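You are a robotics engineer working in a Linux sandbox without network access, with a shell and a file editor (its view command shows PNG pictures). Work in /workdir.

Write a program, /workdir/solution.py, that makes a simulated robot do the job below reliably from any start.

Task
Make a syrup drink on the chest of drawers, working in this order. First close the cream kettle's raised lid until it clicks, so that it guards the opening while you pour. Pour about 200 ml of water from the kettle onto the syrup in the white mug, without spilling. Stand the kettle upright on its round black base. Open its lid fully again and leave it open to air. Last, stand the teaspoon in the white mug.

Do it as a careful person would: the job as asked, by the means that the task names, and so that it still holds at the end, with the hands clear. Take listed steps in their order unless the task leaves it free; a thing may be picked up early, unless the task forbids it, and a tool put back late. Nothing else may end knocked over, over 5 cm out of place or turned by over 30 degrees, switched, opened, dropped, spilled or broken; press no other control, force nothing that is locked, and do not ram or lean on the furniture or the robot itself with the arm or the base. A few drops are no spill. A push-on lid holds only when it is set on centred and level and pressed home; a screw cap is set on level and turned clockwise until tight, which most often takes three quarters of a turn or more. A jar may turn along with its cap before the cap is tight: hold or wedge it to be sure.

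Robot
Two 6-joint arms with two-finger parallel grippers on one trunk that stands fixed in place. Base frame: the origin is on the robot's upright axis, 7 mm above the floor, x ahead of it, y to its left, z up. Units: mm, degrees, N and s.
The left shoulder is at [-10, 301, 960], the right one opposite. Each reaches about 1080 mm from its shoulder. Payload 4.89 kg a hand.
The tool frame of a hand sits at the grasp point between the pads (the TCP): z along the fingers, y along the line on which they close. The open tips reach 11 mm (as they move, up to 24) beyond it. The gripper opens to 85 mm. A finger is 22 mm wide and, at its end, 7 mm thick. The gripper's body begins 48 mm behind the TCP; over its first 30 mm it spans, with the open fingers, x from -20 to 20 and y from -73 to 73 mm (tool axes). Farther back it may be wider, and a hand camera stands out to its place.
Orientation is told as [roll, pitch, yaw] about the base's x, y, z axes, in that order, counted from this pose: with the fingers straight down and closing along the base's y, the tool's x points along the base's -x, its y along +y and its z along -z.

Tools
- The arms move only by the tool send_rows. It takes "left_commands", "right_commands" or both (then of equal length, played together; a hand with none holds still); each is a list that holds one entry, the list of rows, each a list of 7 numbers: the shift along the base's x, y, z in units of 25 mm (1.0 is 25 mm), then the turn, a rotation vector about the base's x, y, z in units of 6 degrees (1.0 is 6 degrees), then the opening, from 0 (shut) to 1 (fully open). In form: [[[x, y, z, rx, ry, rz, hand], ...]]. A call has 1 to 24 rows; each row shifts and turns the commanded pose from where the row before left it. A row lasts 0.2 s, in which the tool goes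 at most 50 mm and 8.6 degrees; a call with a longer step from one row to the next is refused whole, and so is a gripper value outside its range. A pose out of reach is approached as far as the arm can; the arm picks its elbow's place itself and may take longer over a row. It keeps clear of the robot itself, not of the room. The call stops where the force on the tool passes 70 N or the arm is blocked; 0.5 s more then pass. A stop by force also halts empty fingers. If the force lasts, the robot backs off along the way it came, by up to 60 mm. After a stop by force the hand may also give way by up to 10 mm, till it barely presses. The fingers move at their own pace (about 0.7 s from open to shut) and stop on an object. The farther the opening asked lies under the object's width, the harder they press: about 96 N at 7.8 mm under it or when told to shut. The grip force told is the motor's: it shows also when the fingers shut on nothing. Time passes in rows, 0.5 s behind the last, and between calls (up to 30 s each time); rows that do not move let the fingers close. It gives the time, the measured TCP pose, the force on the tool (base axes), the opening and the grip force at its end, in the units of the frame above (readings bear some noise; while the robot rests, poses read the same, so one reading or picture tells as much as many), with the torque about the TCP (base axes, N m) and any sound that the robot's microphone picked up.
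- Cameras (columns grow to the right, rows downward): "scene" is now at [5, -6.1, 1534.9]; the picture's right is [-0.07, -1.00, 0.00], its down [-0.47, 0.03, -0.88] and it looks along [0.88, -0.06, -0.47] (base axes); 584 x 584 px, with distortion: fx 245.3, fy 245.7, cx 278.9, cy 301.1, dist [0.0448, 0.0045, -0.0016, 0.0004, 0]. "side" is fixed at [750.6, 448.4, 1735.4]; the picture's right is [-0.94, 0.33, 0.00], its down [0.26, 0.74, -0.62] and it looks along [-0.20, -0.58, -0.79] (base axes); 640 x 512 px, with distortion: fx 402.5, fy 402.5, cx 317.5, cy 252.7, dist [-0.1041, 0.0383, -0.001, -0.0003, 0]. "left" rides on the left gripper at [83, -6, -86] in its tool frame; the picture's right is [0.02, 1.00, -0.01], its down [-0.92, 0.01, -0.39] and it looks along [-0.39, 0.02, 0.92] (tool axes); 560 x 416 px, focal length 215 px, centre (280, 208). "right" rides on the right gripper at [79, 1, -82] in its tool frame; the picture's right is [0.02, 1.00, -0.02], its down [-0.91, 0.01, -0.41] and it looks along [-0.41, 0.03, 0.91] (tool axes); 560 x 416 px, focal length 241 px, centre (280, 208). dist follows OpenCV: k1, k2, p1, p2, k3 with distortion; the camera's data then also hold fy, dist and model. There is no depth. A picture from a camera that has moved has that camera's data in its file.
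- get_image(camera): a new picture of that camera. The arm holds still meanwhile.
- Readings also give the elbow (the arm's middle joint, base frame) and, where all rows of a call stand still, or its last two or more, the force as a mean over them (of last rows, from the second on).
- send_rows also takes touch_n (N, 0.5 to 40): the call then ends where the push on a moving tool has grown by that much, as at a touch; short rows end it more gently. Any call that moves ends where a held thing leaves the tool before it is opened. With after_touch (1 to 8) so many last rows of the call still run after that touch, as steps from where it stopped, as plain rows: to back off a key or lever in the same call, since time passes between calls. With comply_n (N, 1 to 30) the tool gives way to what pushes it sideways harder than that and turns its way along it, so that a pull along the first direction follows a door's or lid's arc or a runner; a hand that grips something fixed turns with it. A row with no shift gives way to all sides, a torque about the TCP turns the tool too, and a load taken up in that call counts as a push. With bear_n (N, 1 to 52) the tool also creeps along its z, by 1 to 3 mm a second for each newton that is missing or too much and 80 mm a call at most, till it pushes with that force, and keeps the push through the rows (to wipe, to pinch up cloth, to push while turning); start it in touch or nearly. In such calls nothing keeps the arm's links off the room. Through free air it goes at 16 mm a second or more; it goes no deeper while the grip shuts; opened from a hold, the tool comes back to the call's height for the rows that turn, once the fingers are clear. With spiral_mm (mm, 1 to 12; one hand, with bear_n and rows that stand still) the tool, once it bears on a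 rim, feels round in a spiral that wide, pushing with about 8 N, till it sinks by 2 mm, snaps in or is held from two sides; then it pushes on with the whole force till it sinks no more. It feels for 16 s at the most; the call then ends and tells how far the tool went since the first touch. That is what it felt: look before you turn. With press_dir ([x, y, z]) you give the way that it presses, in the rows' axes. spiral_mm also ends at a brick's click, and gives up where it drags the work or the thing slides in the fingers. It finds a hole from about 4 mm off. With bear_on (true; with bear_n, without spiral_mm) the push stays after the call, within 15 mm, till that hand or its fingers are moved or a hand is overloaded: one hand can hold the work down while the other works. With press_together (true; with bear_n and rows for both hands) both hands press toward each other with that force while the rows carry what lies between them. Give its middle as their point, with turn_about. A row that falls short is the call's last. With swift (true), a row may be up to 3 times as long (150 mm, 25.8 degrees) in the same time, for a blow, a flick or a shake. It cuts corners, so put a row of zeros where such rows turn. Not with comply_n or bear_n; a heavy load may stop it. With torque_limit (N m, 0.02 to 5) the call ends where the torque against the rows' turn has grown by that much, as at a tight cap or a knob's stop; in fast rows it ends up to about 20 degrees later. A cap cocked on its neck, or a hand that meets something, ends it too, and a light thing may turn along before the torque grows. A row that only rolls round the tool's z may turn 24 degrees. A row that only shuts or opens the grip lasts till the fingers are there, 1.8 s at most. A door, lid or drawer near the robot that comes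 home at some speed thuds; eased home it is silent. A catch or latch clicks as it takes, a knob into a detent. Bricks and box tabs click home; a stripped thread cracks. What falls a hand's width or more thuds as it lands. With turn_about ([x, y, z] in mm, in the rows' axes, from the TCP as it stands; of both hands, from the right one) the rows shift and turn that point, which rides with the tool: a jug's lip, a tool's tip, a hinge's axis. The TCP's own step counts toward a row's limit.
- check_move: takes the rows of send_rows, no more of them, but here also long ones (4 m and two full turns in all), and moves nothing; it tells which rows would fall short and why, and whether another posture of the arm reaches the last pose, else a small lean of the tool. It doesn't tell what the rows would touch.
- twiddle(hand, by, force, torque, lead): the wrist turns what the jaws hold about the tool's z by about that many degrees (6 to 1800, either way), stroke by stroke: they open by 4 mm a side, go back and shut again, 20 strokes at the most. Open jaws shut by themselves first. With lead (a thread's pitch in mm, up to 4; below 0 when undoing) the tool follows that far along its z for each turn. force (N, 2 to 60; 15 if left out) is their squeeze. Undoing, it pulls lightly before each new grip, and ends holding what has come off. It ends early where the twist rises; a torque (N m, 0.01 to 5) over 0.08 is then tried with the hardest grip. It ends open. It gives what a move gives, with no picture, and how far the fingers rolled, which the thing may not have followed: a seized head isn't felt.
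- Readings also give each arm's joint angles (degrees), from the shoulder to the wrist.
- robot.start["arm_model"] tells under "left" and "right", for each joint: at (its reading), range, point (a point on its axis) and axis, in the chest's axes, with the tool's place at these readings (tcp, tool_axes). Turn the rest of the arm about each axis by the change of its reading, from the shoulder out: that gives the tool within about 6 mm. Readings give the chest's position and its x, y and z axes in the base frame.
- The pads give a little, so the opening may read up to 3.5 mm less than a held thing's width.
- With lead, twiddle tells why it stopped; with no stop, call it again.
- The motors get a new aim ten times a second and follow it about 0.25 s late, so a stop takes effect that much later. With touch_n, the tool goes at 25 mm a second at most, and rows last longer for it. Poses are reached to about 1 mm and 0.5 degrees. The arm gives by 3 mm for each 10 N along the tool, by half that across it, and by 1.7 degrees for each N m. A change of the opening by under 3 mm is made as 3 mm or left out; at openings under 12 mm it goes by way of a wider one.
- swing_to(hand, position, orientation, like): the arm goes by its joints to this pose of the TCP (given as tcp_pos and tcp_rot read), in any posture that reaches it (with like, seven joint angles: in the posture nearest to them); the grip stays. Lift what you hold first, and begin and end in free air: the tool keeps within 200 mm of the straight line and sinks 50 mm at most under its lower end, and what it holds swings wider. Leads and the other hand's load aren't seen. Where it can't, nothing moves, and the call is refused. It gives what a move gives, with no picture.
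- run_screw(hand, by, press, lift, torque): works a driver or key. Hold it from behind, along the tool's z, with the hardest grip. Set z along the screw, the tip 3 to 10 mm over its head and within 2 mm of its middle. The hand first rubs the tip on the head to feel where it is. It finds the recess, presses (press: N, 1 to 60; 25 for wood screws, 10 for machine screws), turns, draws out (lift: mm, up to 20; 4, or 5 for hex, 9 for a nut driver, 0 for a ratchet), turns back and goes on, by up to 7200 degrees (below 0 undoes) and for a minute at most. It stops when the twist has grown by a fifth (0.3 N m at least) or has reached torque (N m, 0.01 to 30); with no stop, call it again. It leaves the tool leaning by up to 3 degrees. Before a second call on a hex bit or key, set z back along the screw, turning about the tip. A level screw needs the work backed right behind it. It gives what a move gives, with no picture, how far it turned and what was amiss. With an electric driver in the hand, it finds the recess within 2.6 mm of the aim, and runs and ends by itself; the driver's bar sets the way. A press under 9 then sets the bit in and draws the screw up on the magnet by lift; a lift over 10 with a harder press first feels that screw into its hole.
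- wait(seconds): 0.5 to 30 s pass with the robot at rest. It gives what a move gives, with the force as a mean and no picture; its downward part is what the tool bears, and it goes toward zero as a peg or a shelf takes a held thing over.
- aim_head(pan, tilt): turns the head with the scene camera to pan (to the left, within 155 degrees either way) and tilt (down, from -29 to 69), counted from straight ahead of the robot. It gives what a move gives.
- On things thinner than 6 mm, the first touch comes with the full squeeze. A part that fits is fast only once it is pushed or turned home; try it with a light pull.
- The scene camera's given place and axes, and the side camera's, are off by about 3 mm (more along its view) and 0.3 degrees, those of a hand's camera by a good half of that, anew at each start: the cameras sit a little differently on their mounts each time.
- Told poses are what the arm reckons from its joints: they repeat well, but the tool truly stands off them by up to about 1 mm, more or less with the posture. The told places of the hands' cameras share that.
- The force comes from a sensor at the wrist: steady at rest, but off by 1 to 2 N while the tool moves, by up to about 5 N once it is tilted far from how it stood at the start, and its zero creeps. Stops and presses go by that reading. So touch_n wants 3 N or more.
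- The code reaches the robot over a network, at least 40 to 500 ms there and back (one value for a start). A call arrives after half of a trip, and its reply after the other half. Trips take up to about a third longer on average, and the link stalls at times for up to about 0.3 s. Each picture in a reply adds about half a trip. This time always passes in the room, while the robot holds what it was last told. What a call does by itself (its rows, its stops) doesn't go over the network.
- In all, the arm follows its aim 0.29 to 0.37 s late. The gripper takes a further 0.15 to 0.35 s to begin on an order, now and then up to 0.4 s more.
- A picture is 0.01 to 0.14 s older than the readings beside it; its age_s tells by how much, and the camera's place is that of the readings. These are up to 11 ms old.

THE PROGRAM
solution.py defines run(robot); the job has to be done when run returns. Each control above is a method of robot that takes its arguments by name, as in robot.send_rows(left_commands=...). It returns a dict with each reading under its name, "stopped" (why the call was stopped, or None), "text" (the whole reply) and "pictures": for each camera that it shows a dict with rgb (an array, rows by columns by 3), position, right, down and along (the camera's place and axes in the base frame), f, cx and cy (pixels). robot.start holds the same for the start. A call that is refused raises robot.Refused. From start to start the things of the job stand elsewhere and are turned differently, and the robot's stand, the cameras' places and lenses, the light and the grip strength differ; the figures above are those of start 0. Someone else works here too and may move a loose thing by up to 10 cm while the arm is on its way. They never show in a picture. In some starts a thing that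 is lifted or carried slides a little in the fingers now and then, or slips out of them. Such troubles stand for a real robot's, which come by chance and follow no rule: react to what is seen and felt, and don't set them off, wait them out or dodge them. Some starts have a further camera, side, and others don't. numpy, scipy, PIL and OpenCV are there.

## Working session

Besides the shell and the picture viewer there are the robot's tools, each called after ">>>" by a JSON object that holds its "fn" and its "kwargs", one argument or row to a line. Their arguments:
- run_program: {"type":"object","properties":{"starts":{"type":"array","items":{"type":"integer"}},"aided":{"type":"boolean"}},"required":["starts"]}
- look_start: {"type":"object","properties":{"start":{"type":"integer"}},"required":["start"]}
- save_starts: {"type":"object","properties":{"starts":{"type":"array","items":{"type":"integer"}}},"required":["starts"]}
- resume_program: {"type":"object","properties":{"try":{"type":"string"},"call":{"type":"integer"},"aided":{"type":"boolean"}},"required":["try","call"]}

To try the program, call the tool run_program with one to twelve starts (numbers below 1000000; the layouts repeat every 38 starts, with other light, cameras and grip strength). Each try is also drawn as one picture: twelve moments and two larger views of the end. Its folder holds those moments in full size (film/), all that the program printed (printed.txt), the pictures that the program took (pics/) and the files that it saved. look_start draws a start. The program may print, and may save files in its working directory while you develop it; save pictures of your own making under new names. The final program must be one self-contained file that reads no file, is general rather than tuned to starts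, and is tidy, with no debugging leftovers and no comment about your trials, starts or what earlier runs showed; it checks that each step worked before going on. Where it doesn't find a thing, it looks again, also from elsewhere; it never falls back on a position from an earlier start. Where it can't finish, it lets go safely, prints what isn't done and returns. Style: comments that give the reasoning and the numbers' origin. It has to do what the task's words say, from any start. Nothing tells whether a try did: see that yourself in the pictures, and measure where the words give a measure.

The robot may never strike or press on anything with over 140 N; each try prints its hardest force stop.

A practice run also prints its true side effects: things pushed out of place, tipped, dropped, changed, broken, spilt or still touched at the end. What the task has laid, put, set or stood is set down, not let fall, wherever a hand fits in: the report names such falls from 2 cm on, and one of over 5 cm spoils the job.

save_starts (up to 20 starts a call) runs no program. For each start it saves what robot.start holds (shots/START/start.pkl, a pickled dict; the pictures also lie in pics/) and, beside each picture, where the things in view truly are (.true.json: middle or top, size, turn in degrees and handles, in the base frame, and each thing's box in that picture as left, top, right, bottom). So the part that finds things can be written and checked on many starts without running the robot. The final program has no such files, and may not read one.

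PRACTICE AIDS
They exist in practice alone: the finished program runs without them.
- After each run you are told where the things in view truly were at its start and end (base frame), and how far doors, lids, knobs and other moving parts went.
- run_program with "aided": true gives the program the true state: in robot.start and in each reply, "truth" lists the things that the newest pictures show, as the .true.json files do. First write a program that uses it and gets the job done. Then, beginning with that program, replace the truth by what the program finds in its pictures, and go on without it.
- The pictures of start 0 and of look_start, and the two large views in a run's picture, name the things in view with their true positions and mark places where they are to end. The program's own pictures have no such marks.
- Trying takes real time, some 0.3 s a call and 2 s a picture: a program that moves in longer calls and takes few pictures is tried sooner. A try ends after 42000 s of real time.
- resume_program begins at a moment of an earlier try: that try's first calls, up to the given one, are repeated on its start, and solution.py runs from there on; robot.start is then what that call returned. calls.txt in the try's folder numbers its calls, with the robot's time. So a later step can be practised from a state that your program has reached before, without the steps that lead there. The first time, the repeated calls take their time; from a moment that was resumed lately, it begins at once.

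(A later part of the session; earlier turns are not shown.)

```bash
cd /workdir && cat src/d_things.py
```

```text
# ---------------------------------------------------------------------------
# The things' shapes at scale 1, measured in close pictures. All share one
# scale. Origins lie under the middle; x points to the kettle's spout, the mug's
# handle and the spoon's bowl.
# ---------------------------------------------------------------------------

TOP_SIZE = np.array([448.0, 798.0])  # of the chest of drawers
BASE_RADIUS, BASE_HEIGHT = 89.5, 23.0
FOOT_HEIGHT = 16.0  # of the kettle on its base, whose plug reaches into the foot
RIM_HEIGHT = 195.0
LIP = np.array([81.0, 0, RIM_HEIGHT])
HINGE = np.array([-62.0, 0, 199])
KNOB, KNOB_WIDTH = np.array([12.5, 0, 223]), 23.0  # with the lid shut
LID_OPEN = 82.0
HANDLE = np.array([(-72, 0, 178), (-84, 0, 180), (-96, 0, 180.5), (-108, 0, 177.5), (-117, 0, 168), (-121, 0, 156),
                   (-122, 0, 140), (-123, 0, 124), (-124, 0, 108), (-125, 0, 92), (-126, 0, 76),
                   (-126, 0, 61), (-121, 0, 49), (-111, 0, 42.5), (-99, 0, 39), (-88, 0, 36.5)])
HANDLE_RADIUS = 11.0
MUG_RADIUS, MUG_BORE, MUG_HEIGHT = 39.3, 35.0, 95.0
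SPOON_HALF = 70.0
ROUND = np.arange(0, 360, 10.0)


def body_radius(height):
    return np.interp(height, (22, RIM_HEIGHT), (79.2, 60.8))


def spout_bulge(angle):
    return 20 * np.exp(-(((angle + 180) % 360 - 180) / 17)**2)


def lid_turn(angle):
    return turn(-Y * angle, HINGE)


def kettle_outline(eye):
    heights = np.linspace(25, 160, 12)
    body = np.c_[heights[:, None] * Z, body_radius(heights)]

    def on_body(height, angle, brighter, proud=0.0):
        points = ring(body_radius(height) + proud, height, angle)
        facing = np.sum((unit(points * (1, 1, 0)) + 0.11 * Z) * unit(eye - points), axis=1)
        return edge(points, brighter, facing > 0.2)

    handle = flanks(HANDLE, HANDLE_RADIUS, eye, light=False)
    rim = np.r_[-126:-30:12, -30:30:4, 30:130:12].astype(float)
    return np.vstack([
        flanks(body[:, :3], body[:, 3], eye, light=True),
        handle[~hidden(handle[:, :3], eye, body + (0, 0, 0, 2))],
        on_body(16.4, ROUND, Z),  # the black foot
        on_body(np.linspace(40, 135, 8), 87.6, -X, 0.9),  # the gauge's side and top
        on_body(144.6, np.linspace(78, 85, 3), Z, 0.9),
        edge(ring(55.8 + spout_bulge(rim), RIM_HEIGHT, rim), heading(rim), eye[2] > RIM_HEIGHT + 40)])


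def kettle_balls(kettle, lid):
    """Balls that line the kettle's skin, with the lid at this angle."""
    height, angle = grid(np.linspace(7, RIM_HEIGHT - 6, 13), np.arange(0, 360, 15)).reshape(-1, 2).T
    body = ring(body_radius(height) - 7 + spout_bulge(angle) * np.clip((height - 150) / 39, 0, 1)**2, height, angle)
    cover = np.vstack([ring(50, 199, np.arange(45, 320, 30)), ring(25, 204, np.arange(0, 360, 60)), KNOB])
    switch = ring([88, 104, 118], 23, 120)
    parts = ((body, 8), (HANDLE, HANDLE_RADIUS), (apply(lid_turn(lid), cover), 11), (switch, 12))
    return np.vstack([np.c_[kettle.at(points), np.full(len(points), radius)] for points, radius in parts])


def base_outline(eye):
    near = heading(ROUND) @ eye > BASE_RADIUS
    return np.vstack([edge(ring(BASE_RADIUS - 0.5, 0.0, ROUND), heading(ROUND), near),
                      edge(ring(BASE_RADIUS - 3, FOOT_HEIGHT - 1, ROUND), heading(ROUND), ~near)])


def mug_outline(eye):
    outwards = heading(ROUND)
    return np.vstack([flanks(np.linspace(12, 85, 7)[:, None] * Z, MUG_RADIUS, eye, light=True),
                      edge(ring(38.0, 4.5, ROUND), Z, outwards @ eye > 60),
                      edge(ring(39.8, MUG_HEIGHT, ROUND), -outwards, outwards @ eye < 25),
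                      edge(ring(35.9, MUG_HEIGHT, ROUND), outwards, outwards @ eye > 25)])


def spoon_point(along, across=0.0):
    """A point of the lying spoon; its handle rises from the top to the neck."""
    height = np.interp(along, (-70, 14, 28, 70), (2, 13, 11, 8))
    return np.stack(np.broadcast_arrays(along, across, height), -1)


def spoon_outline(eye):
    along, angles = np.linspace(-64, 16, 11), np.linspace(-135, 135, 15)
    bowl = heading(angles) * (22.5, 14.3, 0)
    parts = [edge(spoon_point(along, side * np.interp(along, (-60, 16), (5, 2.7))), -side * Y) for side in (-1, 1)]
    return np.vstack(parts + [edge(spoon_point(47.5 + bowl[:, 0], bowl[:, 1]), -heading(angles)),
                              edge(spoon_point(-SPOON_HALF, np.array([-2.0, 2.0])), X)])


# ---------------------------------------------------------------------------
# Finding things. Each search gives None where nothing fits well enough.
# ---------------------------------------------------------------------------

def upright(place, yaw=0.0, height=0.0, scale=0.0):
    """Freedom of a fit for a thing that stands level."""
    return place, place, height, 0, 0, yaw, scale


def best_match(things, least):
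    best = max(things, key=lambda thing: thing.match, default=None)
    return best if best is not None and best.match >= least else None


def search_kettle(views):
    """A light body between a black base and a dark top, anywhere within reach."""
    places = np.array([grid(np.arange(480, 1020, 14), np.arange(-550, 550, 14), height).reshape(-1, 3)
                       for height in range(700, 940, 15)])
    body = np.vstack([ring(body_radius(height), height, (-55, -20, 20, 55)) for height in (30, 80, 130, 175)])
    dark = (ring(83, -2, np.linspace(-60, 60, 6)), ring(35, RIM_HEIGHT, np.arange(0, 360, 60)))

    def score(view, level):
        light = np.sort(view.pattern(view.light, level, body), axis=1)[:, 2:10].mean(axis=1)  # skips the gauge
        step = light - np.maximum(*(view.pattern(view.light, level, spots).mean(axis=1) for spots in dark))
        return np.where(view.sees(level + 100 * Z), step, 0)

    def fit(place, yaw):
        kettle = Thing(kettle_outline, shift(place) @ turn(Z * yaw), 1.0)
        return kettle.fitted(views, upright(20, 10, 20, 0.02), (20, 14, 9, 6, 4))

    scores = np.array([sum(score(view, level) for view in views) for level in places])
    leaders = [places[i, np.argmax(scores[i])] for i in np.argsort(-scores.max(axis=1))[:8]]
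    turned = best_match([fit(place, yaw) for place in leaders[:2] for yaw in range(0, 360, 15)], 0)
    return best_match([fit(place, turned.yaw) for place in leaders], 0.6)


def straight_edges(views, origin, yaw, distances, span):
    """How well a straight edge across the direction `yaw` shows at each distance."""
    out = heading(yaw)
    points = origin + grid(distances, span) @ [out, np.cross(Z, out)]
    total, count = 0, 10
    for view in views:
        reach, seen = 1.2 * view.pixel_size(points)[..., None] * out, view.sees(points)
        step = view.sample(view.tone, points + reach) - view.sample(view.tone, points - reach)
        total += np.sum(np.tanh(2 * np.linalg.norm(step, axis=2)) * seen, axis=1)
        count += seen.sum(axis=1)
    return total / count


def search_top(views, kettle):
    """Pose of the middle of the chest's top: two pairs of edges round the kettle."""
    def pair(origin, yaw, size, span):
        distances = np.arange(-size + 80, -80, 2)
        near, far = (straight_edges(views, origin, yaw, distances + more, span) for more in (0, size))
        score = near + ndimage.maximum_filter(far, 7)
        return score.max(), yaw, distances[np.argmax(score)] + size / 2

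    depth, width = TOP_SIZE * kettle.scale
    middle = kettle.at(-FOOT_HEIGHT * Z)
    _, yaw, ahead = max(pair(middle, yaw, depth, np.arange(-200, 500, 25)) for yaw in np.arange(-25, 25, 0.5))
    middle += ahead * heading(yaw)
    middle += pair(middle, yaw + 90, width, np.arange(-200, 200, 15))[2] * heading(yaw + 90)
    return shift(middle) @ turn(Z * yaw)


def search_wall(views, top):
    """Distance from the top's middle to the wall on its right, by the edge of the 80 mm skirting."""
    distances = np.arange(TOP_SIZE[1] / 2 + 100, 1000, 3)
    score = straight_edges(views, np.r_[top[:2, 3], 80], bearing(top[:3, 0]) - 90, distances, np.arange(-900, -350, 25))
    return distances[np.argmax(score)]


def agreed(views, places, height, score):
    """Mean of score(view) over the views that see this height over each place.
    The half vote added makes one view count for less than several."""
    seen = np.array([view.sees(places + height * Z) for view in views])
    return np.sum(seen * np.array([score(view) for view in views]), axis=0) / (seen.sum(axis=0) + 0.5)


def peaks(places, score, count, apart):
    """Indices of the best places that lie apart."""
    score, found = score.copy(), []
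    for _ in range(count):
        found.append(np.argmax(score))
        score[np.linalg.norm(places - places[found[-1]], axis=1) < apart] = -np.inf
    return found


def search_coloured(views, places, colour, radius, low, high):
    """Place of an upright round thing that has this colour between two heights."""
    def border(radius, inset):
        sides = [ring(radius, height, (90, 270)) for height in np.linspace(low, high, 4)]
        return np.vstack(sides + [ring(radius, low + inset, (-40, 0, 40)), ring(radius, high - inset, (140, 180, 220))])

    def score(view):
        image = view.channel(colour)
        image = np.clip(image - np.median(view.sample(image, places[::20, None])) - 0.5, 0, 1)
        inside, beside = (view.pattern(image, places, spots).mean(axis=1)
                          for spots in (border(0.8 * radius, 3), border(1.2 * radius + 2, -3)))
        return inside - beside

    scores = agreed(views, places, (low + high) / 2, score)
    DBG.append(scores[peaks(places,scores,2,90)])
    return places[np.argmax(scores)] if scores.max() > 0.15 else None


def search_tumbler(views, table, scale):
    """Of the clear glass only the rim shows, as a thin dark ring. `table` is a
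    2 mm grid of places; the views may disagree by one step of it."""
    places = table.reshape(-1, 3)

    def score(view):
        inner, rim, outer = (view.pattern(view.light, places, ring(radius, 91.5, ROUND[::2]) * scale)
                             for radius in (35, 38.5, 42))
        darkness = np.clip(np.minimum(inner, outer) - rim, -0.03, 0.05).mean(axis=1)
        return ndimage.maximum_filter(darkness.reshape(table.shape[:2]), 3).ravel()

    scores = agreed(views, places, 91.5 * scale, score)
    DBG.append(100*scores[peaks(places,scores,2,40)])
    return places[np.argmax(scores)] if scores.max() > 0.012 else None


def search_mug(views, places, scale):
    """A white ring and wall that are lighter than what lies beside them."""
    inside = np.vstack([ring(37, MUG_HEIGHT, ROUND[::4]), ring(37, 20, (-50, 0, 50)), ring(37, 60, (-50, 0, 50))])
    beside = np.vstack([ring(52, MUG_HEIGHT, (100, 140, 180, 220, 260)), ring(52, 0, (-80, -40, 0, 40, 80))])

    def score(view):
        light, dark = (np.sort(view.pattern(view.light, places, spots * scale), axis=1) for spots in (inside, beside))
        return light[:, :10].mean(axis=1) - dark[:, 2:9].mean(axis=1)

    leaders = places[peaks(places, agreed(views, places, MUG_HEIGHT * scale, score), 3, 20)]
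    mug = best_match([Thing(mug_outline, shift(place), scale).fitted(views, upright(10, height=1), (9, 6, 4, 2.5, 2))
                      for place in leaders], 0.6)
    if mug is None:
        return None
    yaws = np.arange(0, 360, 4.0)
    handle = mug.at(ring((52, 62, 70, 70, 60), (79, 74, 60, 44, 28), yaws[:, None]))
    lightness = 0
    for view in views:
        clear = view.sees(handle) & ~hidden(handle, view.eye, post_balls(mug.place, 41 * scale, MUG_HEIGHT * scale))
        values = view.sample(view.light, handle)
        lightness += np.sum(clear * (values - np.percentile(values, 30)), axis=1)
    mug.pose = mug.pose @ turn(Z * yaws[np.argmax(lightness)])
    return mug


def post_balls(place, radius, height):
    heights = np.linspace(0.3 * radius, height - 0.3 * radius, int(2 * height / radius) + 1)
    return np.c_[place + heights[:, None] * Z, np.full(len(heights), radius)]


def search_spoon(views, places, scale):
    """A steel-grey bowl on the wood, and a handle that leads off it."""
    def score(view):
        image = view.channel(STEEL)
        around = np.sort(view.pattern(image, places, ring(30, 0, ROUND[::3])), axis=1)
        return view.pattern(image, places, ring(7, 8, ROUND[::6])).mean(axis=1) - around[:, 6:11].mean(axis=1)

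    yaws, spoons = np.arange(0, 360, 2.0), []
    for bowl in places[peaks(places, agreed(views, places, 8, score), 6, 8)]:
        poses = [shift(bowl) @ turn(Z * yaw) @ shift(-47.5 * scale * X) for yaw in yaws]
        lines = [np.array([apply(pose, spoon_point(np.linspace(-62, 18, 12), across) * scale) for pose in poses])
                 for across in (0, -11, 11)]
        ridge = 0
        for view in views:
            middle, left, right = (view.sample(view.channel(STEEL), line) for line in lines)
            ridge += np.sum(view.sees(lines[0]) * np.clip(middle - np.maximum(left, right), 0, 0.3), axis=1)
        spoon = Thing(spoon_outline, poses[np.argmax(ridge)], scale, STEEL)
        spoons.append(spoon.fitted(views, upright(8, 6, 1), (8, 6, 4, 2.5, 2)))
    return best_match(spoons, 0.6)


def search_base(views, base):
    """The base's round edge, within the 100 mm that it may have been moved."""
    def fit(offset):
        return base.moved(shift(offset) @ base.pose).fitted(views, upright(15))

    same = fit((0, 0, 0))
    DBG.append((same.match, same.place - base.place))
    if same.match > 0.65:
        return same
    offsets = grid(np.arange(-108, 109, 24), np.arange(-108, 109, 24), 0).reshape(-1, 3)
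    return best_match([fit(offset) for offset in offsets], 0.65)


def lid_angle(view, kettle):
    """The raised lid's angle, by its black knob against the wall, or 0 if it is down."""
    angles = np.arange(45, 92, 0.5)
    knob = KNOB + np.array([(-7, 0, 2), (0, 0, 4), (7, 0, 2), (-7, 0, -2), (7, 0, -2)])
    beside = KNOB + np.array([(-7, 0, 10), (0, 0, 9), (7, 0, 10), (-17, 0, 4), (17, 0, 4)])
    dark, light = (view.sample(view.light, kettle.at([apply(lid_turn(angle), points) for angle in angles]))
                   for points in (knob, beside))
    score = ndimage.uniform_filter1d(light.min(axis=1) - dark.max(axis=1), 5)
    DBG.append(score.max())
    return angles[np.argmax(score)] + 2.5 if score.max() > 0.15 else 0.0


def liquid_level(view, mug):
    """Height (at scale 1) of the drink's edge on the mug's far wall, or None.
    The syrup takes the blue out of the light, even when it is thinned."""
    height, angle = np.moveaxis(grid(np.arange(4, 90, 0.25), np.arange(-70, 71, 4)), -1, 0)
    wall = mug.place + ring(MUG_BORE, height, bearing(mug.place - view.eye) + angle) * mug.scale
    reach = 2.5 * view.pixel_size(mug.place) * Z
    rim = mug.at(MUG_HEIGHT * Z)
    sight = view.eye - (wall - reach)
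    entry = view.eye - sight * (view.eye[2] - rim[2]) / sight[..., 2:]
    seen = view.sees(wall) & (np.linalg.norm(entry - rim, axis=2) < (MUG_BORE - 3) * mug.scale)
    blue = np.exp(view.tone[..., 2])
    above, below = view.sample(blue, wall + reach), view.sample(blue, wall - reach)
    count = np.maximum(seen.sum(axis=1), 8)
    step = np.sum(seen * np.clip(np.log(above / below), -0.2, 0.8), axis=1) / count
    # The step's middle is taken from the plain values; logarithms would shift it to the dark side.
    rise = np.sum(seen * (above - below), axis=1) / count * (np.abs(height[:, 0] - height[np.argmax(step), 0]) < 6)
    weight = np.maximum(rise - 0.6 * rise.max(), 0)
    DBG.append(step.max())
    return float(weight @ height[:, 0] / weight.sum()) if step.max() > 0.15 else None
```

```bash
cd /workdir && cat src/f_worker.py; cat dev/aid.py dev/main.py dev/build.sh
```

```text
# ---------------------------------------------------------------------------
# Looking and moving about.
# ---------------------------------------------------------------------------

HAND_CAMERA = np.array([81.0, 0, -84])  # in the tool frame, within a few mm
# Both hands high and apart, out of the head camera's way, looking ahead.
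PARKED = {"left": tool_pose((420, 380, 1280), -20), "right": tool_pose((400, -380, 1280))}


class Worker:
    def __init__(self, robot):
        self.robot, self.arms, self.room = robot, Arms(robot), None
        self.load = {hand: np.zeros((0, 4)) for hand in HANDS}  # balls in the tool frame

    def look(self, *cameras):
        views = []
        for camera in cameras:
            picture = self.robot.get_image(camera=camera)["pictures"][camera]
            balls = np.vstack([self.arms.balls(hand) for hand in HANDS if hand != camera])
            balls[:, 3] = np.maximum(balls[:, 3], 16)
            own = (self.arms.measured(camera), self.arms.gap(camera)) if camera in HANDS else ()
            views.append(View(camera, picture, balls, *own))
        return views

    def body(self, hand, pose, opening=None):
        """The balls of an arm and its load at this pose, or None if it is out of reach."""
        joints, load = joints_for(hand, pose), self.load[hand]
        if joints is None:
            return None
        arm = arm_balls(hand, joints, self.arms.opening[hand] if opening is None else opening)
        return np.vstack([arm, np.c_[apply(pose, load[:, :3]), load[:, 3]]])

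    def gap(self, hand, pose, opening=None, without=()):
        balls = self.body(hand, pose, opening)
        if balls is None:
            return -np.inf
        if "load" in without:
            balls = balls[:len(balls) - len(self.load[hand])]
        return min(np.inf if "arm" in without else ball_gap(balls, self.arms.balls(OTHER[hand])),
                   np.inf if self.room is None else self.room.gap(balls, without))

    def route(self, hand, goal, opening=None):
        """The shortest way that keeps clear: out from the start, across by the
        joints (so the wrist never winds up), and in to the goal."""
        start = self.arms.pose[hand]
        widest = max(self.arms.opening[hand], opening or 0)
        near_start, near_goal = (self.gap(hand, pose, widest) for pose in (start, goal))
        if near_start == -np.inf or near_goal < -3:
            return None

        def steps(a, b):
            move, rotvec = difference(a, b)
            return np.linspace(0, 1, 2 + int(np.linalg.norm(move) / 15 + np.linalg.norm(rotvec) / 4))[1:]

        def clear(pose):
            # 25 mm of room is asked for, less only while leaving or nearing a tight place.
            left, ahead = (np.linalg.norm(pose[:3, 3] - end[:3, 3]) for end in (start, goal))
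            return self.gap(hand, pose, widest) > min(25, near_start - 3 + left / 10, near_goal - 3 + ahead / 10)

        detours = grid((0, -90, -200), 0, (0, 60, 150, 300)).reshape(-1, 3)
        vias = [(shift(a) @ start, shift(b) @ goal) for a, b in itertools.product(detours, repeat=2)]
        vias.sort(key=lambda via: np.linalg.norm(np.diff([p[:3, 3] for p in (start, *via, goal)], axis=0), axis=1).sum())
        for out, back in vias:
            first, last = joints_for(hand, out), joints_for(hand, back)
            if first is None or last is None:
                continue
            count = len(steps(out, back)) + int(np.abs(last - first).max() / 10)
            path = [between(start, out, share) for share in steps(start, out)]
            path += [arm_chain(hand, joints)[0] for joints in np.linspace(first, last, count + 1)[1:]]
            path += [between(back, goal, share) for share in steps(back, goal)]
            if all(map(clear, path)):
                return path
        return None

    def move(self, hand, poses, **options):
        stopped = self.arms.move(hand, poses, **options)
        if stopped:
            raise Disturbed(f"the {hand} arm was stopped: {stopped}")

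    def travel(self, hand, goal, opening=None, **options):
        path = self.route(hand, goal, opening)
        if path is None:
            raise Unfinished(f"the {hand} arm has no clear way")
        self.move(hand, path, opening=opening, **options)

    def back_off(self, hand, distance):
        self.move(hand, [backed(self.arms.pose[hand], distance)], speed=80)

    def overlook(self, ahead=-130, left=100):
        """Takes the left hand 400 mm over a place on the top: above the raised lid, the tallest thing."""
        self.travel("left", self.room.top @ tool_pose((ahead, left, 400), 0, 88), FULL_OPENING)

    def find_kettle(self):
        """The kettle and the views that show it: first from afar, then from above."""
        for closer, pan in ((0, 0), (80, -20), (-60, 20)):
            for hand in HANDS:
                self.travel(hand, shift(closer * (X + SIDE[hand] * Y)) @ PARKED[hand], FULL_OPENING)
            self.arms.reply = self.robot.aim_head(pan=pan, tilt=42)
            views = self.look(*CAMERAS)
            kettle = search_kettle(views)
            if kettle is None:
                continue
            for hand, offset, dip in (("left", (-80, 260, 385), 85), ("right", (-80, 0, 385), 90),
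                                      ("right", (-150, -70, 290), 48)):
                self.travel(hand, tool_pose(kettle.place + offset, 0, dip))
                views += self.look(hand)
            kettle = kettle.fitted(views, upright(20, 10, 20, 0.04))
            if kettle.match > 0.7:
                return kettle, views
        raise Unfinished("no upright kettle was found")

    def scan(self, found):
        """Looks over the top with the left hand, from more places until found(views) holds."""
        views = []
        for ahead, left in ((-130, 250), (-130, 60), (-30, 160), (-200, 160), (-60, 320)):
            self.overlook(ahead, left)
            views = views[-2:] + self.look("left")
            if len(views) > 1 and found(views):
                return True
        return False

    def survey(self):
        kettle, views = self.find_kettle()
        top = search_top(views[3:5], kettle)
        room = self.room = Room(kettle, top, search_wall(views[1:2], top))
        self.scan(lambda seen: room.find_mug(seen + views[4:]) and room.find_others(seen + views[2:])
                  and room.find_spoon(seen))
        if room.mug is None:
            raise Unfinished("the white mug was not found")


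import pickle
np.set_printoptions(precision=1,suppress=True,linewidth=200)
def log(*a):
    with open('log.txt','a') as f: print(*a,file=f)
TRUTH={}
class Spy:
    """dev wrapper: logs calls, saves pictures with truth"""
    def __init__(s,r):
        s.r=r; s.start=r.start; s.Refused=r.Refused; s.n=0; s.last=r.start; s.note(r.start); s.tag=''; s.quiet=False
    def note(s,r):
        for t in r.get('truth') or []: TRUTH[t['name']]=t
    def __getattr__(s,name):
        def call(**k):
            r=getattr(s.r,name)(**k); s.n+=1; s.note(r)
            if name=='get_image':
                p=dict(r['pictures'][k['camera']]); p['truth']=dict(TRUTH); p['read']={a:v for a,v in s.last.items() if a not in('pictures','truth','text')}; p['cam']=k['camera']; p['t']=r.get('t')
                p['rgb']=cv2.imencode('.png',p['rgb'])[1]
                pickle.dump(p,open(f'p{s.n:03d}_{k["camera"]}_{s.tag}.pkl','wb'))
            else:
                s.last=r
                ex=[l[:90] for l in r['text'].split('\n') if not l.startswith(('t:','left_','right_','chest','head','left joints','right joints','stops so'))]
                for h in HANDS:
                    if not s.quiet and (h+'_commands' in k or (name=='wait' and h=='right')):
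                        log(f'  #{s.n}',r['t'],h[0],r[h+'_tcp_pos'],'F',r.get(h+'_mean force',r[h+'_force']),'g',r[h+'_finger_gap'],round(r[h+'_gripper_force']),*ex)
            return r
        return call
def true_kettle(T):
    s=T['kettle']['size'][0]/219; y=T['kettle']['yaw']+180
    o=np.array(T['kettle']['centre'])+32*s*heading(y); o[2]=T['kettle']['foot_top_z'][0]
    return shift(o)@turn(Z*y),s
def true_mug(T):
    m=T['mug']; c=np.array(m['centre'])-(m['size'][0]-m['size'][1])/2*heading(m['yaw']); c[2]=m['foot_top_z'][1]; return c
DBG=[]
SKIP=('pour','seat_kettle')
def HOLDERR(seen):
    k=TRUTH.get('kettle')
    return k and ((seen.at((-32,0,97.5))-k['centre']).round().tolist(),round(seen.tilt-k['tilt'],1))
def WEIGH(job,n=0):
    if not n: return
    A=job.arms; p=A.pose['right']; w=[]; job.robot.quiet=True
    for i in range(n):
        A.send({'right':[shift(Z*2)@p,p,p,p,p]}); w.append(-A.force('right')[2])
    job.robot.quiet=False; log('WEIGH',round(np.mean(w),2),round(np.std(w),2))
def run(robot):
    Job(Spy(robot)).work()
cd /workdir; cat src/[a-g]*.py dev/aid.py ${1:-dev/main.py} > solution.py; python3 -m py_compile solution.py
```

```bash
cd /workdir && sed -n 1,290p src/g_job.py
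```

```text
# ---------------------------------------------------------------------------
# The job. The right hand works the lid and carries the kettle; the left hand
# watches the mug, steadies the kettle and sets the spoon.
# ---------------------------------------------------------------------------

WATER = 200.0  # ml
ML_PER_DEGREE = 21.0  # what the running kettle gives for more tilt, from its length and bore
POUR_TILTS = np.arange(40.0, 101, 5)  # filled to its top mark, it would run from about 50 degrees on
GRIP_POINT = np.array([-122.5, 0, 132])  # high on the handle's straight part
SAG_PER_MM = 2.1  # degrees that the handle turns between the 22 mm pads as it prises them apart
KETTLE_OPENING, SPOON_OPENING = 50.0, 26.0


class Job(Worker):
    def __init__(self, robot):
        super().__init__(robot)
        self.open_reading = None  # what the camera makes of the fully raised lid
        self.hold = None  # the held kettle's pose in the right tool's frame, without sag
        self.tight_gap = self.worst_sag = 0.0
        self.seat = None  # the kettle's pose on its base
        self.syrup = None  # the level in the mug before pouring
        self.poured = 0.0
        self.pour_yaw = None
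        self.spoon_place = None  # the tool's pose where the held spoon was taken

    # --- The lid -------------------------------------------------------------

    def knob_grip(self, angle):
        """The fingertips on the knob, from the robot's side. Dipping 35 degrees
        clears the lid, and keeps the wrist off the wall when the lid is up."""
        kettle = self.room.kettle
        shut = tool_pose(KNOB * kettle.scale, -90, 35, (4, 0, 14))
        return kettle.pose @ turn(-Y * angle, HINGE * kettle.scale) @ shut

    def swing_lid(self, angle, spin=25):
        self.move("right", [self.knob_grip(step) for step in np.linspace(self.room.lid, angle, 30)], spin=spin)
        self.room.lid = angle

    def take(self, grip, distance, width):
        """Grips a part of the kettle, after a last look from `distance` short of it."""
        kettle = self.room.kettle
        self.travel("right", backed(grip, distance), KETTLE_OPENING)
        seen = kettle.fitted(self.look(*CAMERAS), upright(10, 5, 2))
        log('take', round(seen.match, 2), seen.at(GRIP_POINT) - kettle.at(GRIP_POINT))
        if seen.match < 0.55 or np.linalg.norm(seen.at(GRIP_POINT) - kettle.at(GRIP_POINT)) > 7:
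            raise Disturbed("the kettle was moved")
        self.move("right", [grip], speed=60)
        if abs(self.arms.grip("right", 0) - width * kettle.scale) > 5:
            raise Disturbed("the fingers missed the kettle")

    def leave_kettle(self, distance=60):
        self.arms.grip("right", KETTLE_OPENING - 3)
        self.hold = None
        self.back_off("right", distance)

    def read_lid(self):
        self.travel("right", backed(self.knob_grip(LID_OPEN), 60), KETTLE_OPENING)
        angle = lid_angle(*self.look("right"), self.room.kettle)
        log('lid', angle, round(DBG[-1], 2))
        return angle

    def close_lid(self):
        reading = self.read_lid()
        if reading > LID_OPEN - 6:  # within the camera's error of the stop
            self.open_reading, reading = reading, LID_OPEN
        self.room.lid = max(reading, 3.0)  # the lid rests on its catch at 3 degrees
        self.take(self.knob_grip(self.room.lid), 60, KNOB_WIDTH)
        # On the catch, each degree asked for (1.3 mm at the knob) pushes about 3 N harder.
        for angle in np.arange(min(self.room.lid, 4), -12, -1.5):
            self.swing_lid(angle)
            if self.arms.heard("click"):
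                self.room.lid = 0.0
                self.leave_kettle()  # without easing up first, which could pull the catch open
                return
        raise Disturbed("the lid did not click")

    def open_lid(self):
        self.take(self.knob_grip(self.room.lid), 60, KNOB_WIDTH)
        if self.room.lid < 10:
            self.unlatch()
        self.swing_lid(LID_OPEN - 3)
        self.arms.send({"right": [self.knob_grip(LID_OPEN + more) for more in np.arange(-2.5, 4, 0.5)]}, touch_n=4)
        self.room.lid = LID_OPEN
        self.leave_kettle()
        if self.read_lid() < (self.open_reading or LID_OPEN - 2) - 2.5:
            raise Disturbed("the lid is not fully open")

    def unlatch(self):
        """The catch may hold more than the kettle weighs, so the shut left
        fingers hold it down by the spout's rim while the knob is lifted."""
        kettle = self.room.kettle
        rests = [kettle.pose @ tool_pose(np.array([64, 18, RIM_HEIGHT]) * kettle.scale, yaw, dip, (11, 0, 16))
                 for dip in (28, 20, 38) for yaw in (180, 170, -170, 160, -160)]
        rest = max(rests, key=lambda pose: min(self.gap("left", pose, 0, ("kettle",)), 15))
        log('rests', [round(max(-99, self.gap("left", pose, 0, ("kettle",)))) for pose in rests])
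        clear = shift(15 * Z) @ backed(rest, 50)
        self.travel("left", clear, 0)
        self.move("left", [shift(8 * Z) @ rest], speed=60)
        free = self.arms.force("left")[2]
        for depth in np.arange(0, 15, 2.0):
            self.move("left", [shift(-depth * Z) @ rest], speed=20)
            if self.arms.force("left")[2] - free > 8:
                break
        self.swing_lid(10, spin=3)
        self.move("left", [shift(8 * Z) @ rest, clear], speed=60)
        self.overlook()

    # --- Carrying the kettle -------------------------------------------------

    def handle_grip(self):
        """From the robot's side and nearly level, so that pouring is a roll of
        the wrist. The handle leans by 3.4 degrees."""
        point = GRIP_POINT * self.room.scale
        return self.room.kettle.pose @ turn(3.4 * Y, point) @ tool_pose(point, -90, 12, (0, 0, 3))

    def sag(self):
        """The kettle's weight prises a weak grip open, and it hangs forward by this angle."""
        return SAG_PER_MM * max(self.arms.gap("right") - self.tight_gap, 0)

    def nod(self, angle):
        return turn(angle * Y, GRIP_POINT * self.room.scale)

    def tool_for(self, pose):
        return pose @ np.linalg.inv(self.hold @ self.nod(self.sag()))

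    def held_balls(self, pose):
        """The room that the kettle takes at this pose, however it may sag on the way. From
        55 degrees on its weight hangs under the grip, and it sags no more."""
        kettle = self.room.kettle.moved(pose)
        nods = (-self.sag(), self.worst_sag - self.sag()) if kettle.tilt < 55 else (-self.sag(), 0)
        return np.vstack([kettle_balls(kettle.moved(pose @ self.nod(nod)), 0) for nod in set(np.round(nods))])

    def carry(self, poses, speed=90, spin=18):
        """Moves the held kettle through these poses of its own."""
        stopped = self.arms.move("right", [self.tool_for(pose) for pose in poses], speed, spin)
        self.worst_sag = max(self.worst_sag, self.sag())
        self.room.kettle.pose = self.arms.pose["right"] @ self.hold @ self.nod(self.sag())
        if self.arms.gap("right") < HANDLE_RADIUS:
            self.hold = None
            raise Disturbed("the kettle slipped out of the hand")
        if stopped:
            raise Disturbed(f"the kettle was stopped: {stopped}")

    def see_hold(self, views):
        """Measures how the kettle now sits in the hand; tells whether it was seen."""
        kettle = self.room.kettle
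        seen = kettle.fitted(views, (12, 12, 12, 6, 6, 6, 0))
        if seen.match < 0.65:  # it has slid further than one fit reaches
            slides = [turn(side * axis, GRIP_POINT * kettle.scale) for axis in (X, Y, Z) for side in (-8, 8)]
            guesses = [seen] + [kettle.moved(kettle.pose @ slide) for slide in slides + [shift(-15 * Z)]]
            seen = best_match([guess.fitted(views, (12, 12, 12, 6, 6, 6, 0)) for guess in guesses], 0.5)
        if seen is None:
            log('hold not seen')
            return False
        log('hold', round(seen.match, 2), *difference(kettle.pose, seen.pose), HOLDERR(seen))
        kettle.pose = seen.pose
        self.hold = np.linalg.inv(self.arms.pose["right"]) @ seen.pose @ self.nod(-self.sag())
        return True

    def kettle_way(self, goal):
        """Poses that lead to the goal as low as the things in between allow."""
        middle = shift(100 * Z)
        poses = [between(self.room.kettle.pose @ middle, goal @ middle, share) @ shift(-100 * Z)
                 for share in np.linspace(0, 1, 21)]
        rises = [self.room.rise(self.held_balls(pose), 14) for pose in poses]
        rises = ndimage.uniform_filter1d(ndimage.maximum_filter1d(rises, 5), 3)
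        return [shift(rise * Z) @ pose for rise, pose in zip(rises, poses)] + [goal]

    def lift_kettle(self):
        self.overlook()
        self.take(self.handle_grip(), 85, 2 * HANDLE_RADIUS)
        self.tight_gap = self.arms.gap("right")
        self.hold = np.linalg.inv(self.arms.pose["right"]) @ self.room.kettle.pose
        # The seat is measured just as the kettle will be on its return, so the cameras' errors cancel.
        self.see_hold(self.look(*CAMERAS))
        start = self.room.kettle.pose
        if self.seat is None:
            self.seat = start
        for rise in (4, 8, 12, 16, 22, 28, 28, 28):  # short steps keep it level on the base's plug as it sags
            if self.room.kettle.place[2] < start[2, 3] + 26:
                self.carry([shift(rise * Z) @ start], speed=30)

    def carry_home(self):
        """Rights the kettle and holds it just over its base."""
        tilts = POUR_TILTS[POUR_TILTS < self.room.kettle.tilt - 3]
        if len(tilts):
            self.carry([self.pour_pose(self.pour_yaw, tilt) for tilt in tilts[::-1]])
        self.carry(self.kettle_way(shift(28 * Z) @ self.seat))

    def lower_kettle(self):
        self.carry([shift(12 * Z) @ self.seat], speed=30)
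        for _ in range(3):  # the noise of the force may end a try early
            if self.room.kettle.place[2] > self.seat[2, 3] + 2:
                self.arms.feel("right", (self.seat[2, 3] - 7 - self.room.kettle.place[2]) * Z, 8, step=1.0)
                self.room.kettle.pose = self.arms.pose["right"] @ self.hold @ self.nod(self.sag())
        self.leave_kettle(85)

    def seat_kettle(self):
        room = self.room
        if self.hold is None:
            self.lift_kettle()
        self.carry_home()
        self.overlook()
        views = self.look(*CAMERAS)
        self.see_hold(views)
        base = search_base(room.behind(views, "kettle", "mug", "bottle"), room.base)
        log('base', *DBG[-1])
        if base is not None and np.linalg.norm(base.place - room.base.place) > 7:
            self.seat, room.base = shift(base.place - room.base.place) @ self.seat, base
            self.carry_home()
        for _ in range(4):
            self.carry([shift(18 * Z) @ self.seat], speed=40)
            self.see_hold(self.look(*CAMERAS))
            move, rotvec = difference(room.kettle.pose, shift(18 * Z) @ self.seat)
            if np.linalg.norm(move) < 2.5 and np.linalg.norm(rotvec) < 1.5:
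                break
        self.lower_kettle()
        seen = room.kettle.fitted(self.look(*CAMERAS), (8, 8, 8, 4, 4, 4, 0))
        off = seen.place - self.seat[:3, 3]
        log('seat', round(seen.match, 2), *difference(self.seat, seen.pose))
        # A foot that has missed the plug stands 7 mm higher, or leans by 3 degrees.
        if seen.match < 0.55 or np.linalg.norm(off[:2]) > 8 or off[2] > 4 or seen.tilt > 2.5:
            raise Disturbed("the kettle does not sit on its base")
        room.kettle.pose = shift(room.base.at(FOOT_HEIGHT * Z)) @ turn(Z * seen.yaw)

    # --- Pouring -------------------------------------------------------------

    def pour_pose(self, yaw, tilt):
        """The lip just over the rim, short of the middle: the stream runs on by itself."""
        lip = self.room.mug.at(MUG_HEIGHT * Z) + 6 * Z - 15 * heading(yaw)
        pose = shift(lip) @ turn(Z * yaw) @ turn(Y * tilt) @ shift(-LIP * self.room.scale)
        return shift(self.room.rise(self.held_balls(pose), 9) * Z) @ pose

    def plan_pour(self):
        """The spout's direction that lets the lip come lowest, with room for the arm."""
        natural = bearing(self.room.top[:3, 1])

        def merit(yaw):
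            poses = [self.pour_pose(yaw, tilt) for tilt in POUR_TILTS]
            way = self.kettle_way(poses[0])
            gap = min(self.gap("right", pose @ np.linalg.inv(self.hold), 2 * HANDLE_RADIUS, ("kettle", "arm"))
                      for pose in way + poses)
            height = np.mean([self.room.kettle.moved(pose).at(LIP)[2] for pose in poses[6:]])
            return min(gap, 25) - height - 0.2 * abs(yaw - natural) if gap > 5 else -np.inf

        best, yaw = max((merit(yaw), yaw) for yaw in natural + np.arange(-60, 61, 10))
        if best == -np.inf:
            raise Unfinished("the kettle cannot be brought to the mug")
        return yaw

    def watch_mug(self, kettle_poses):
        """Sets the left camera clear of the kettle's way, 30 degrees off the
        mug's axis: from there it sees the far wall down to the syrup."""
        room, rim = self.room, self.room.mug.at(MUG_HEIGHT * Z)
        arms = [self.body("right", pose @ np.linalg.inv(self.hold), 2 * HANDLE_RADIUS) for pose in kettle_poses]
        swept = np.vstack(arms + [self.held_balls(pose) for pose in kettle_poses])
        options = []
        for side, distance, yaw, lean in itertools.product((45, 20, 70, 0, -30), (230, 270, 320),
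                                                           range(-120, 61, 30), (15, 30)):
            sight = -unit(heading(self.pour_yaw + side) + np.sqrt(3) * Z)
            eye = rim - distance * sight
            pose = turn(lean * unit(np.cross(-Z, sight)), eye) @ tool_pose(eye, yaw, 95, HAND_CAMERA)
            x, _, z = sight @ pose[:3, :3]
            balls = self.body("left", pose, FULL_OPENING)
            if balls is not None and -0.38 < x / z < -0.03:  # between the picture's edge and the fingers
                line_of_sight = np.c_[np.linspace(eye, rim - 90 * sight, 6), np.zeros(6)]
                gap = min(ball_gap(balls, swept), room.gap(np.vstack([balls, line_of_sight])))
                options.append((min(gap, 35) - distance / 20 - abs(side - 45) / 12 - abs(yaw) / 60, gap, pose))
        for _, gap, pose in sorted(options, key=lambda option: -option[0])[:6]:
            if gap > 12 and self.route("left", pose, FULL_OPENING):
                log('watch', round(gap))
                self.travel("left", pose, FULL_OPENING)
                return
        raise Unfinished("there is no place from which to watch the mug")

    def read_level(self):
        """The level in the mug; None while a stream runs, for that washes the colour out."""
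        view, = self.room.behind(self.look("left"), "kettle")
        mug = self.room.mug.fitted([view], upright(6), (9, 6, 4, 2.5, 2))
        if mug.match < 0.5 or np.linalg.norm(mug.place - self.room.mug.place) > 7:
            log('mug', mug.match, mug.place - self.room.mug.place)
            raise Disturbed("the mug was moved")
        self.room.mug = mug
        level = liquid_level(view, mug)
        log('level', round(self.room.kettle.tilt, 1), level and round(level, 1), round(mug.match, 2), round(DBG[-1], 2))
        return level

    def measure_water(self):
        for _ in range(3):
            level = self.read_level()
```

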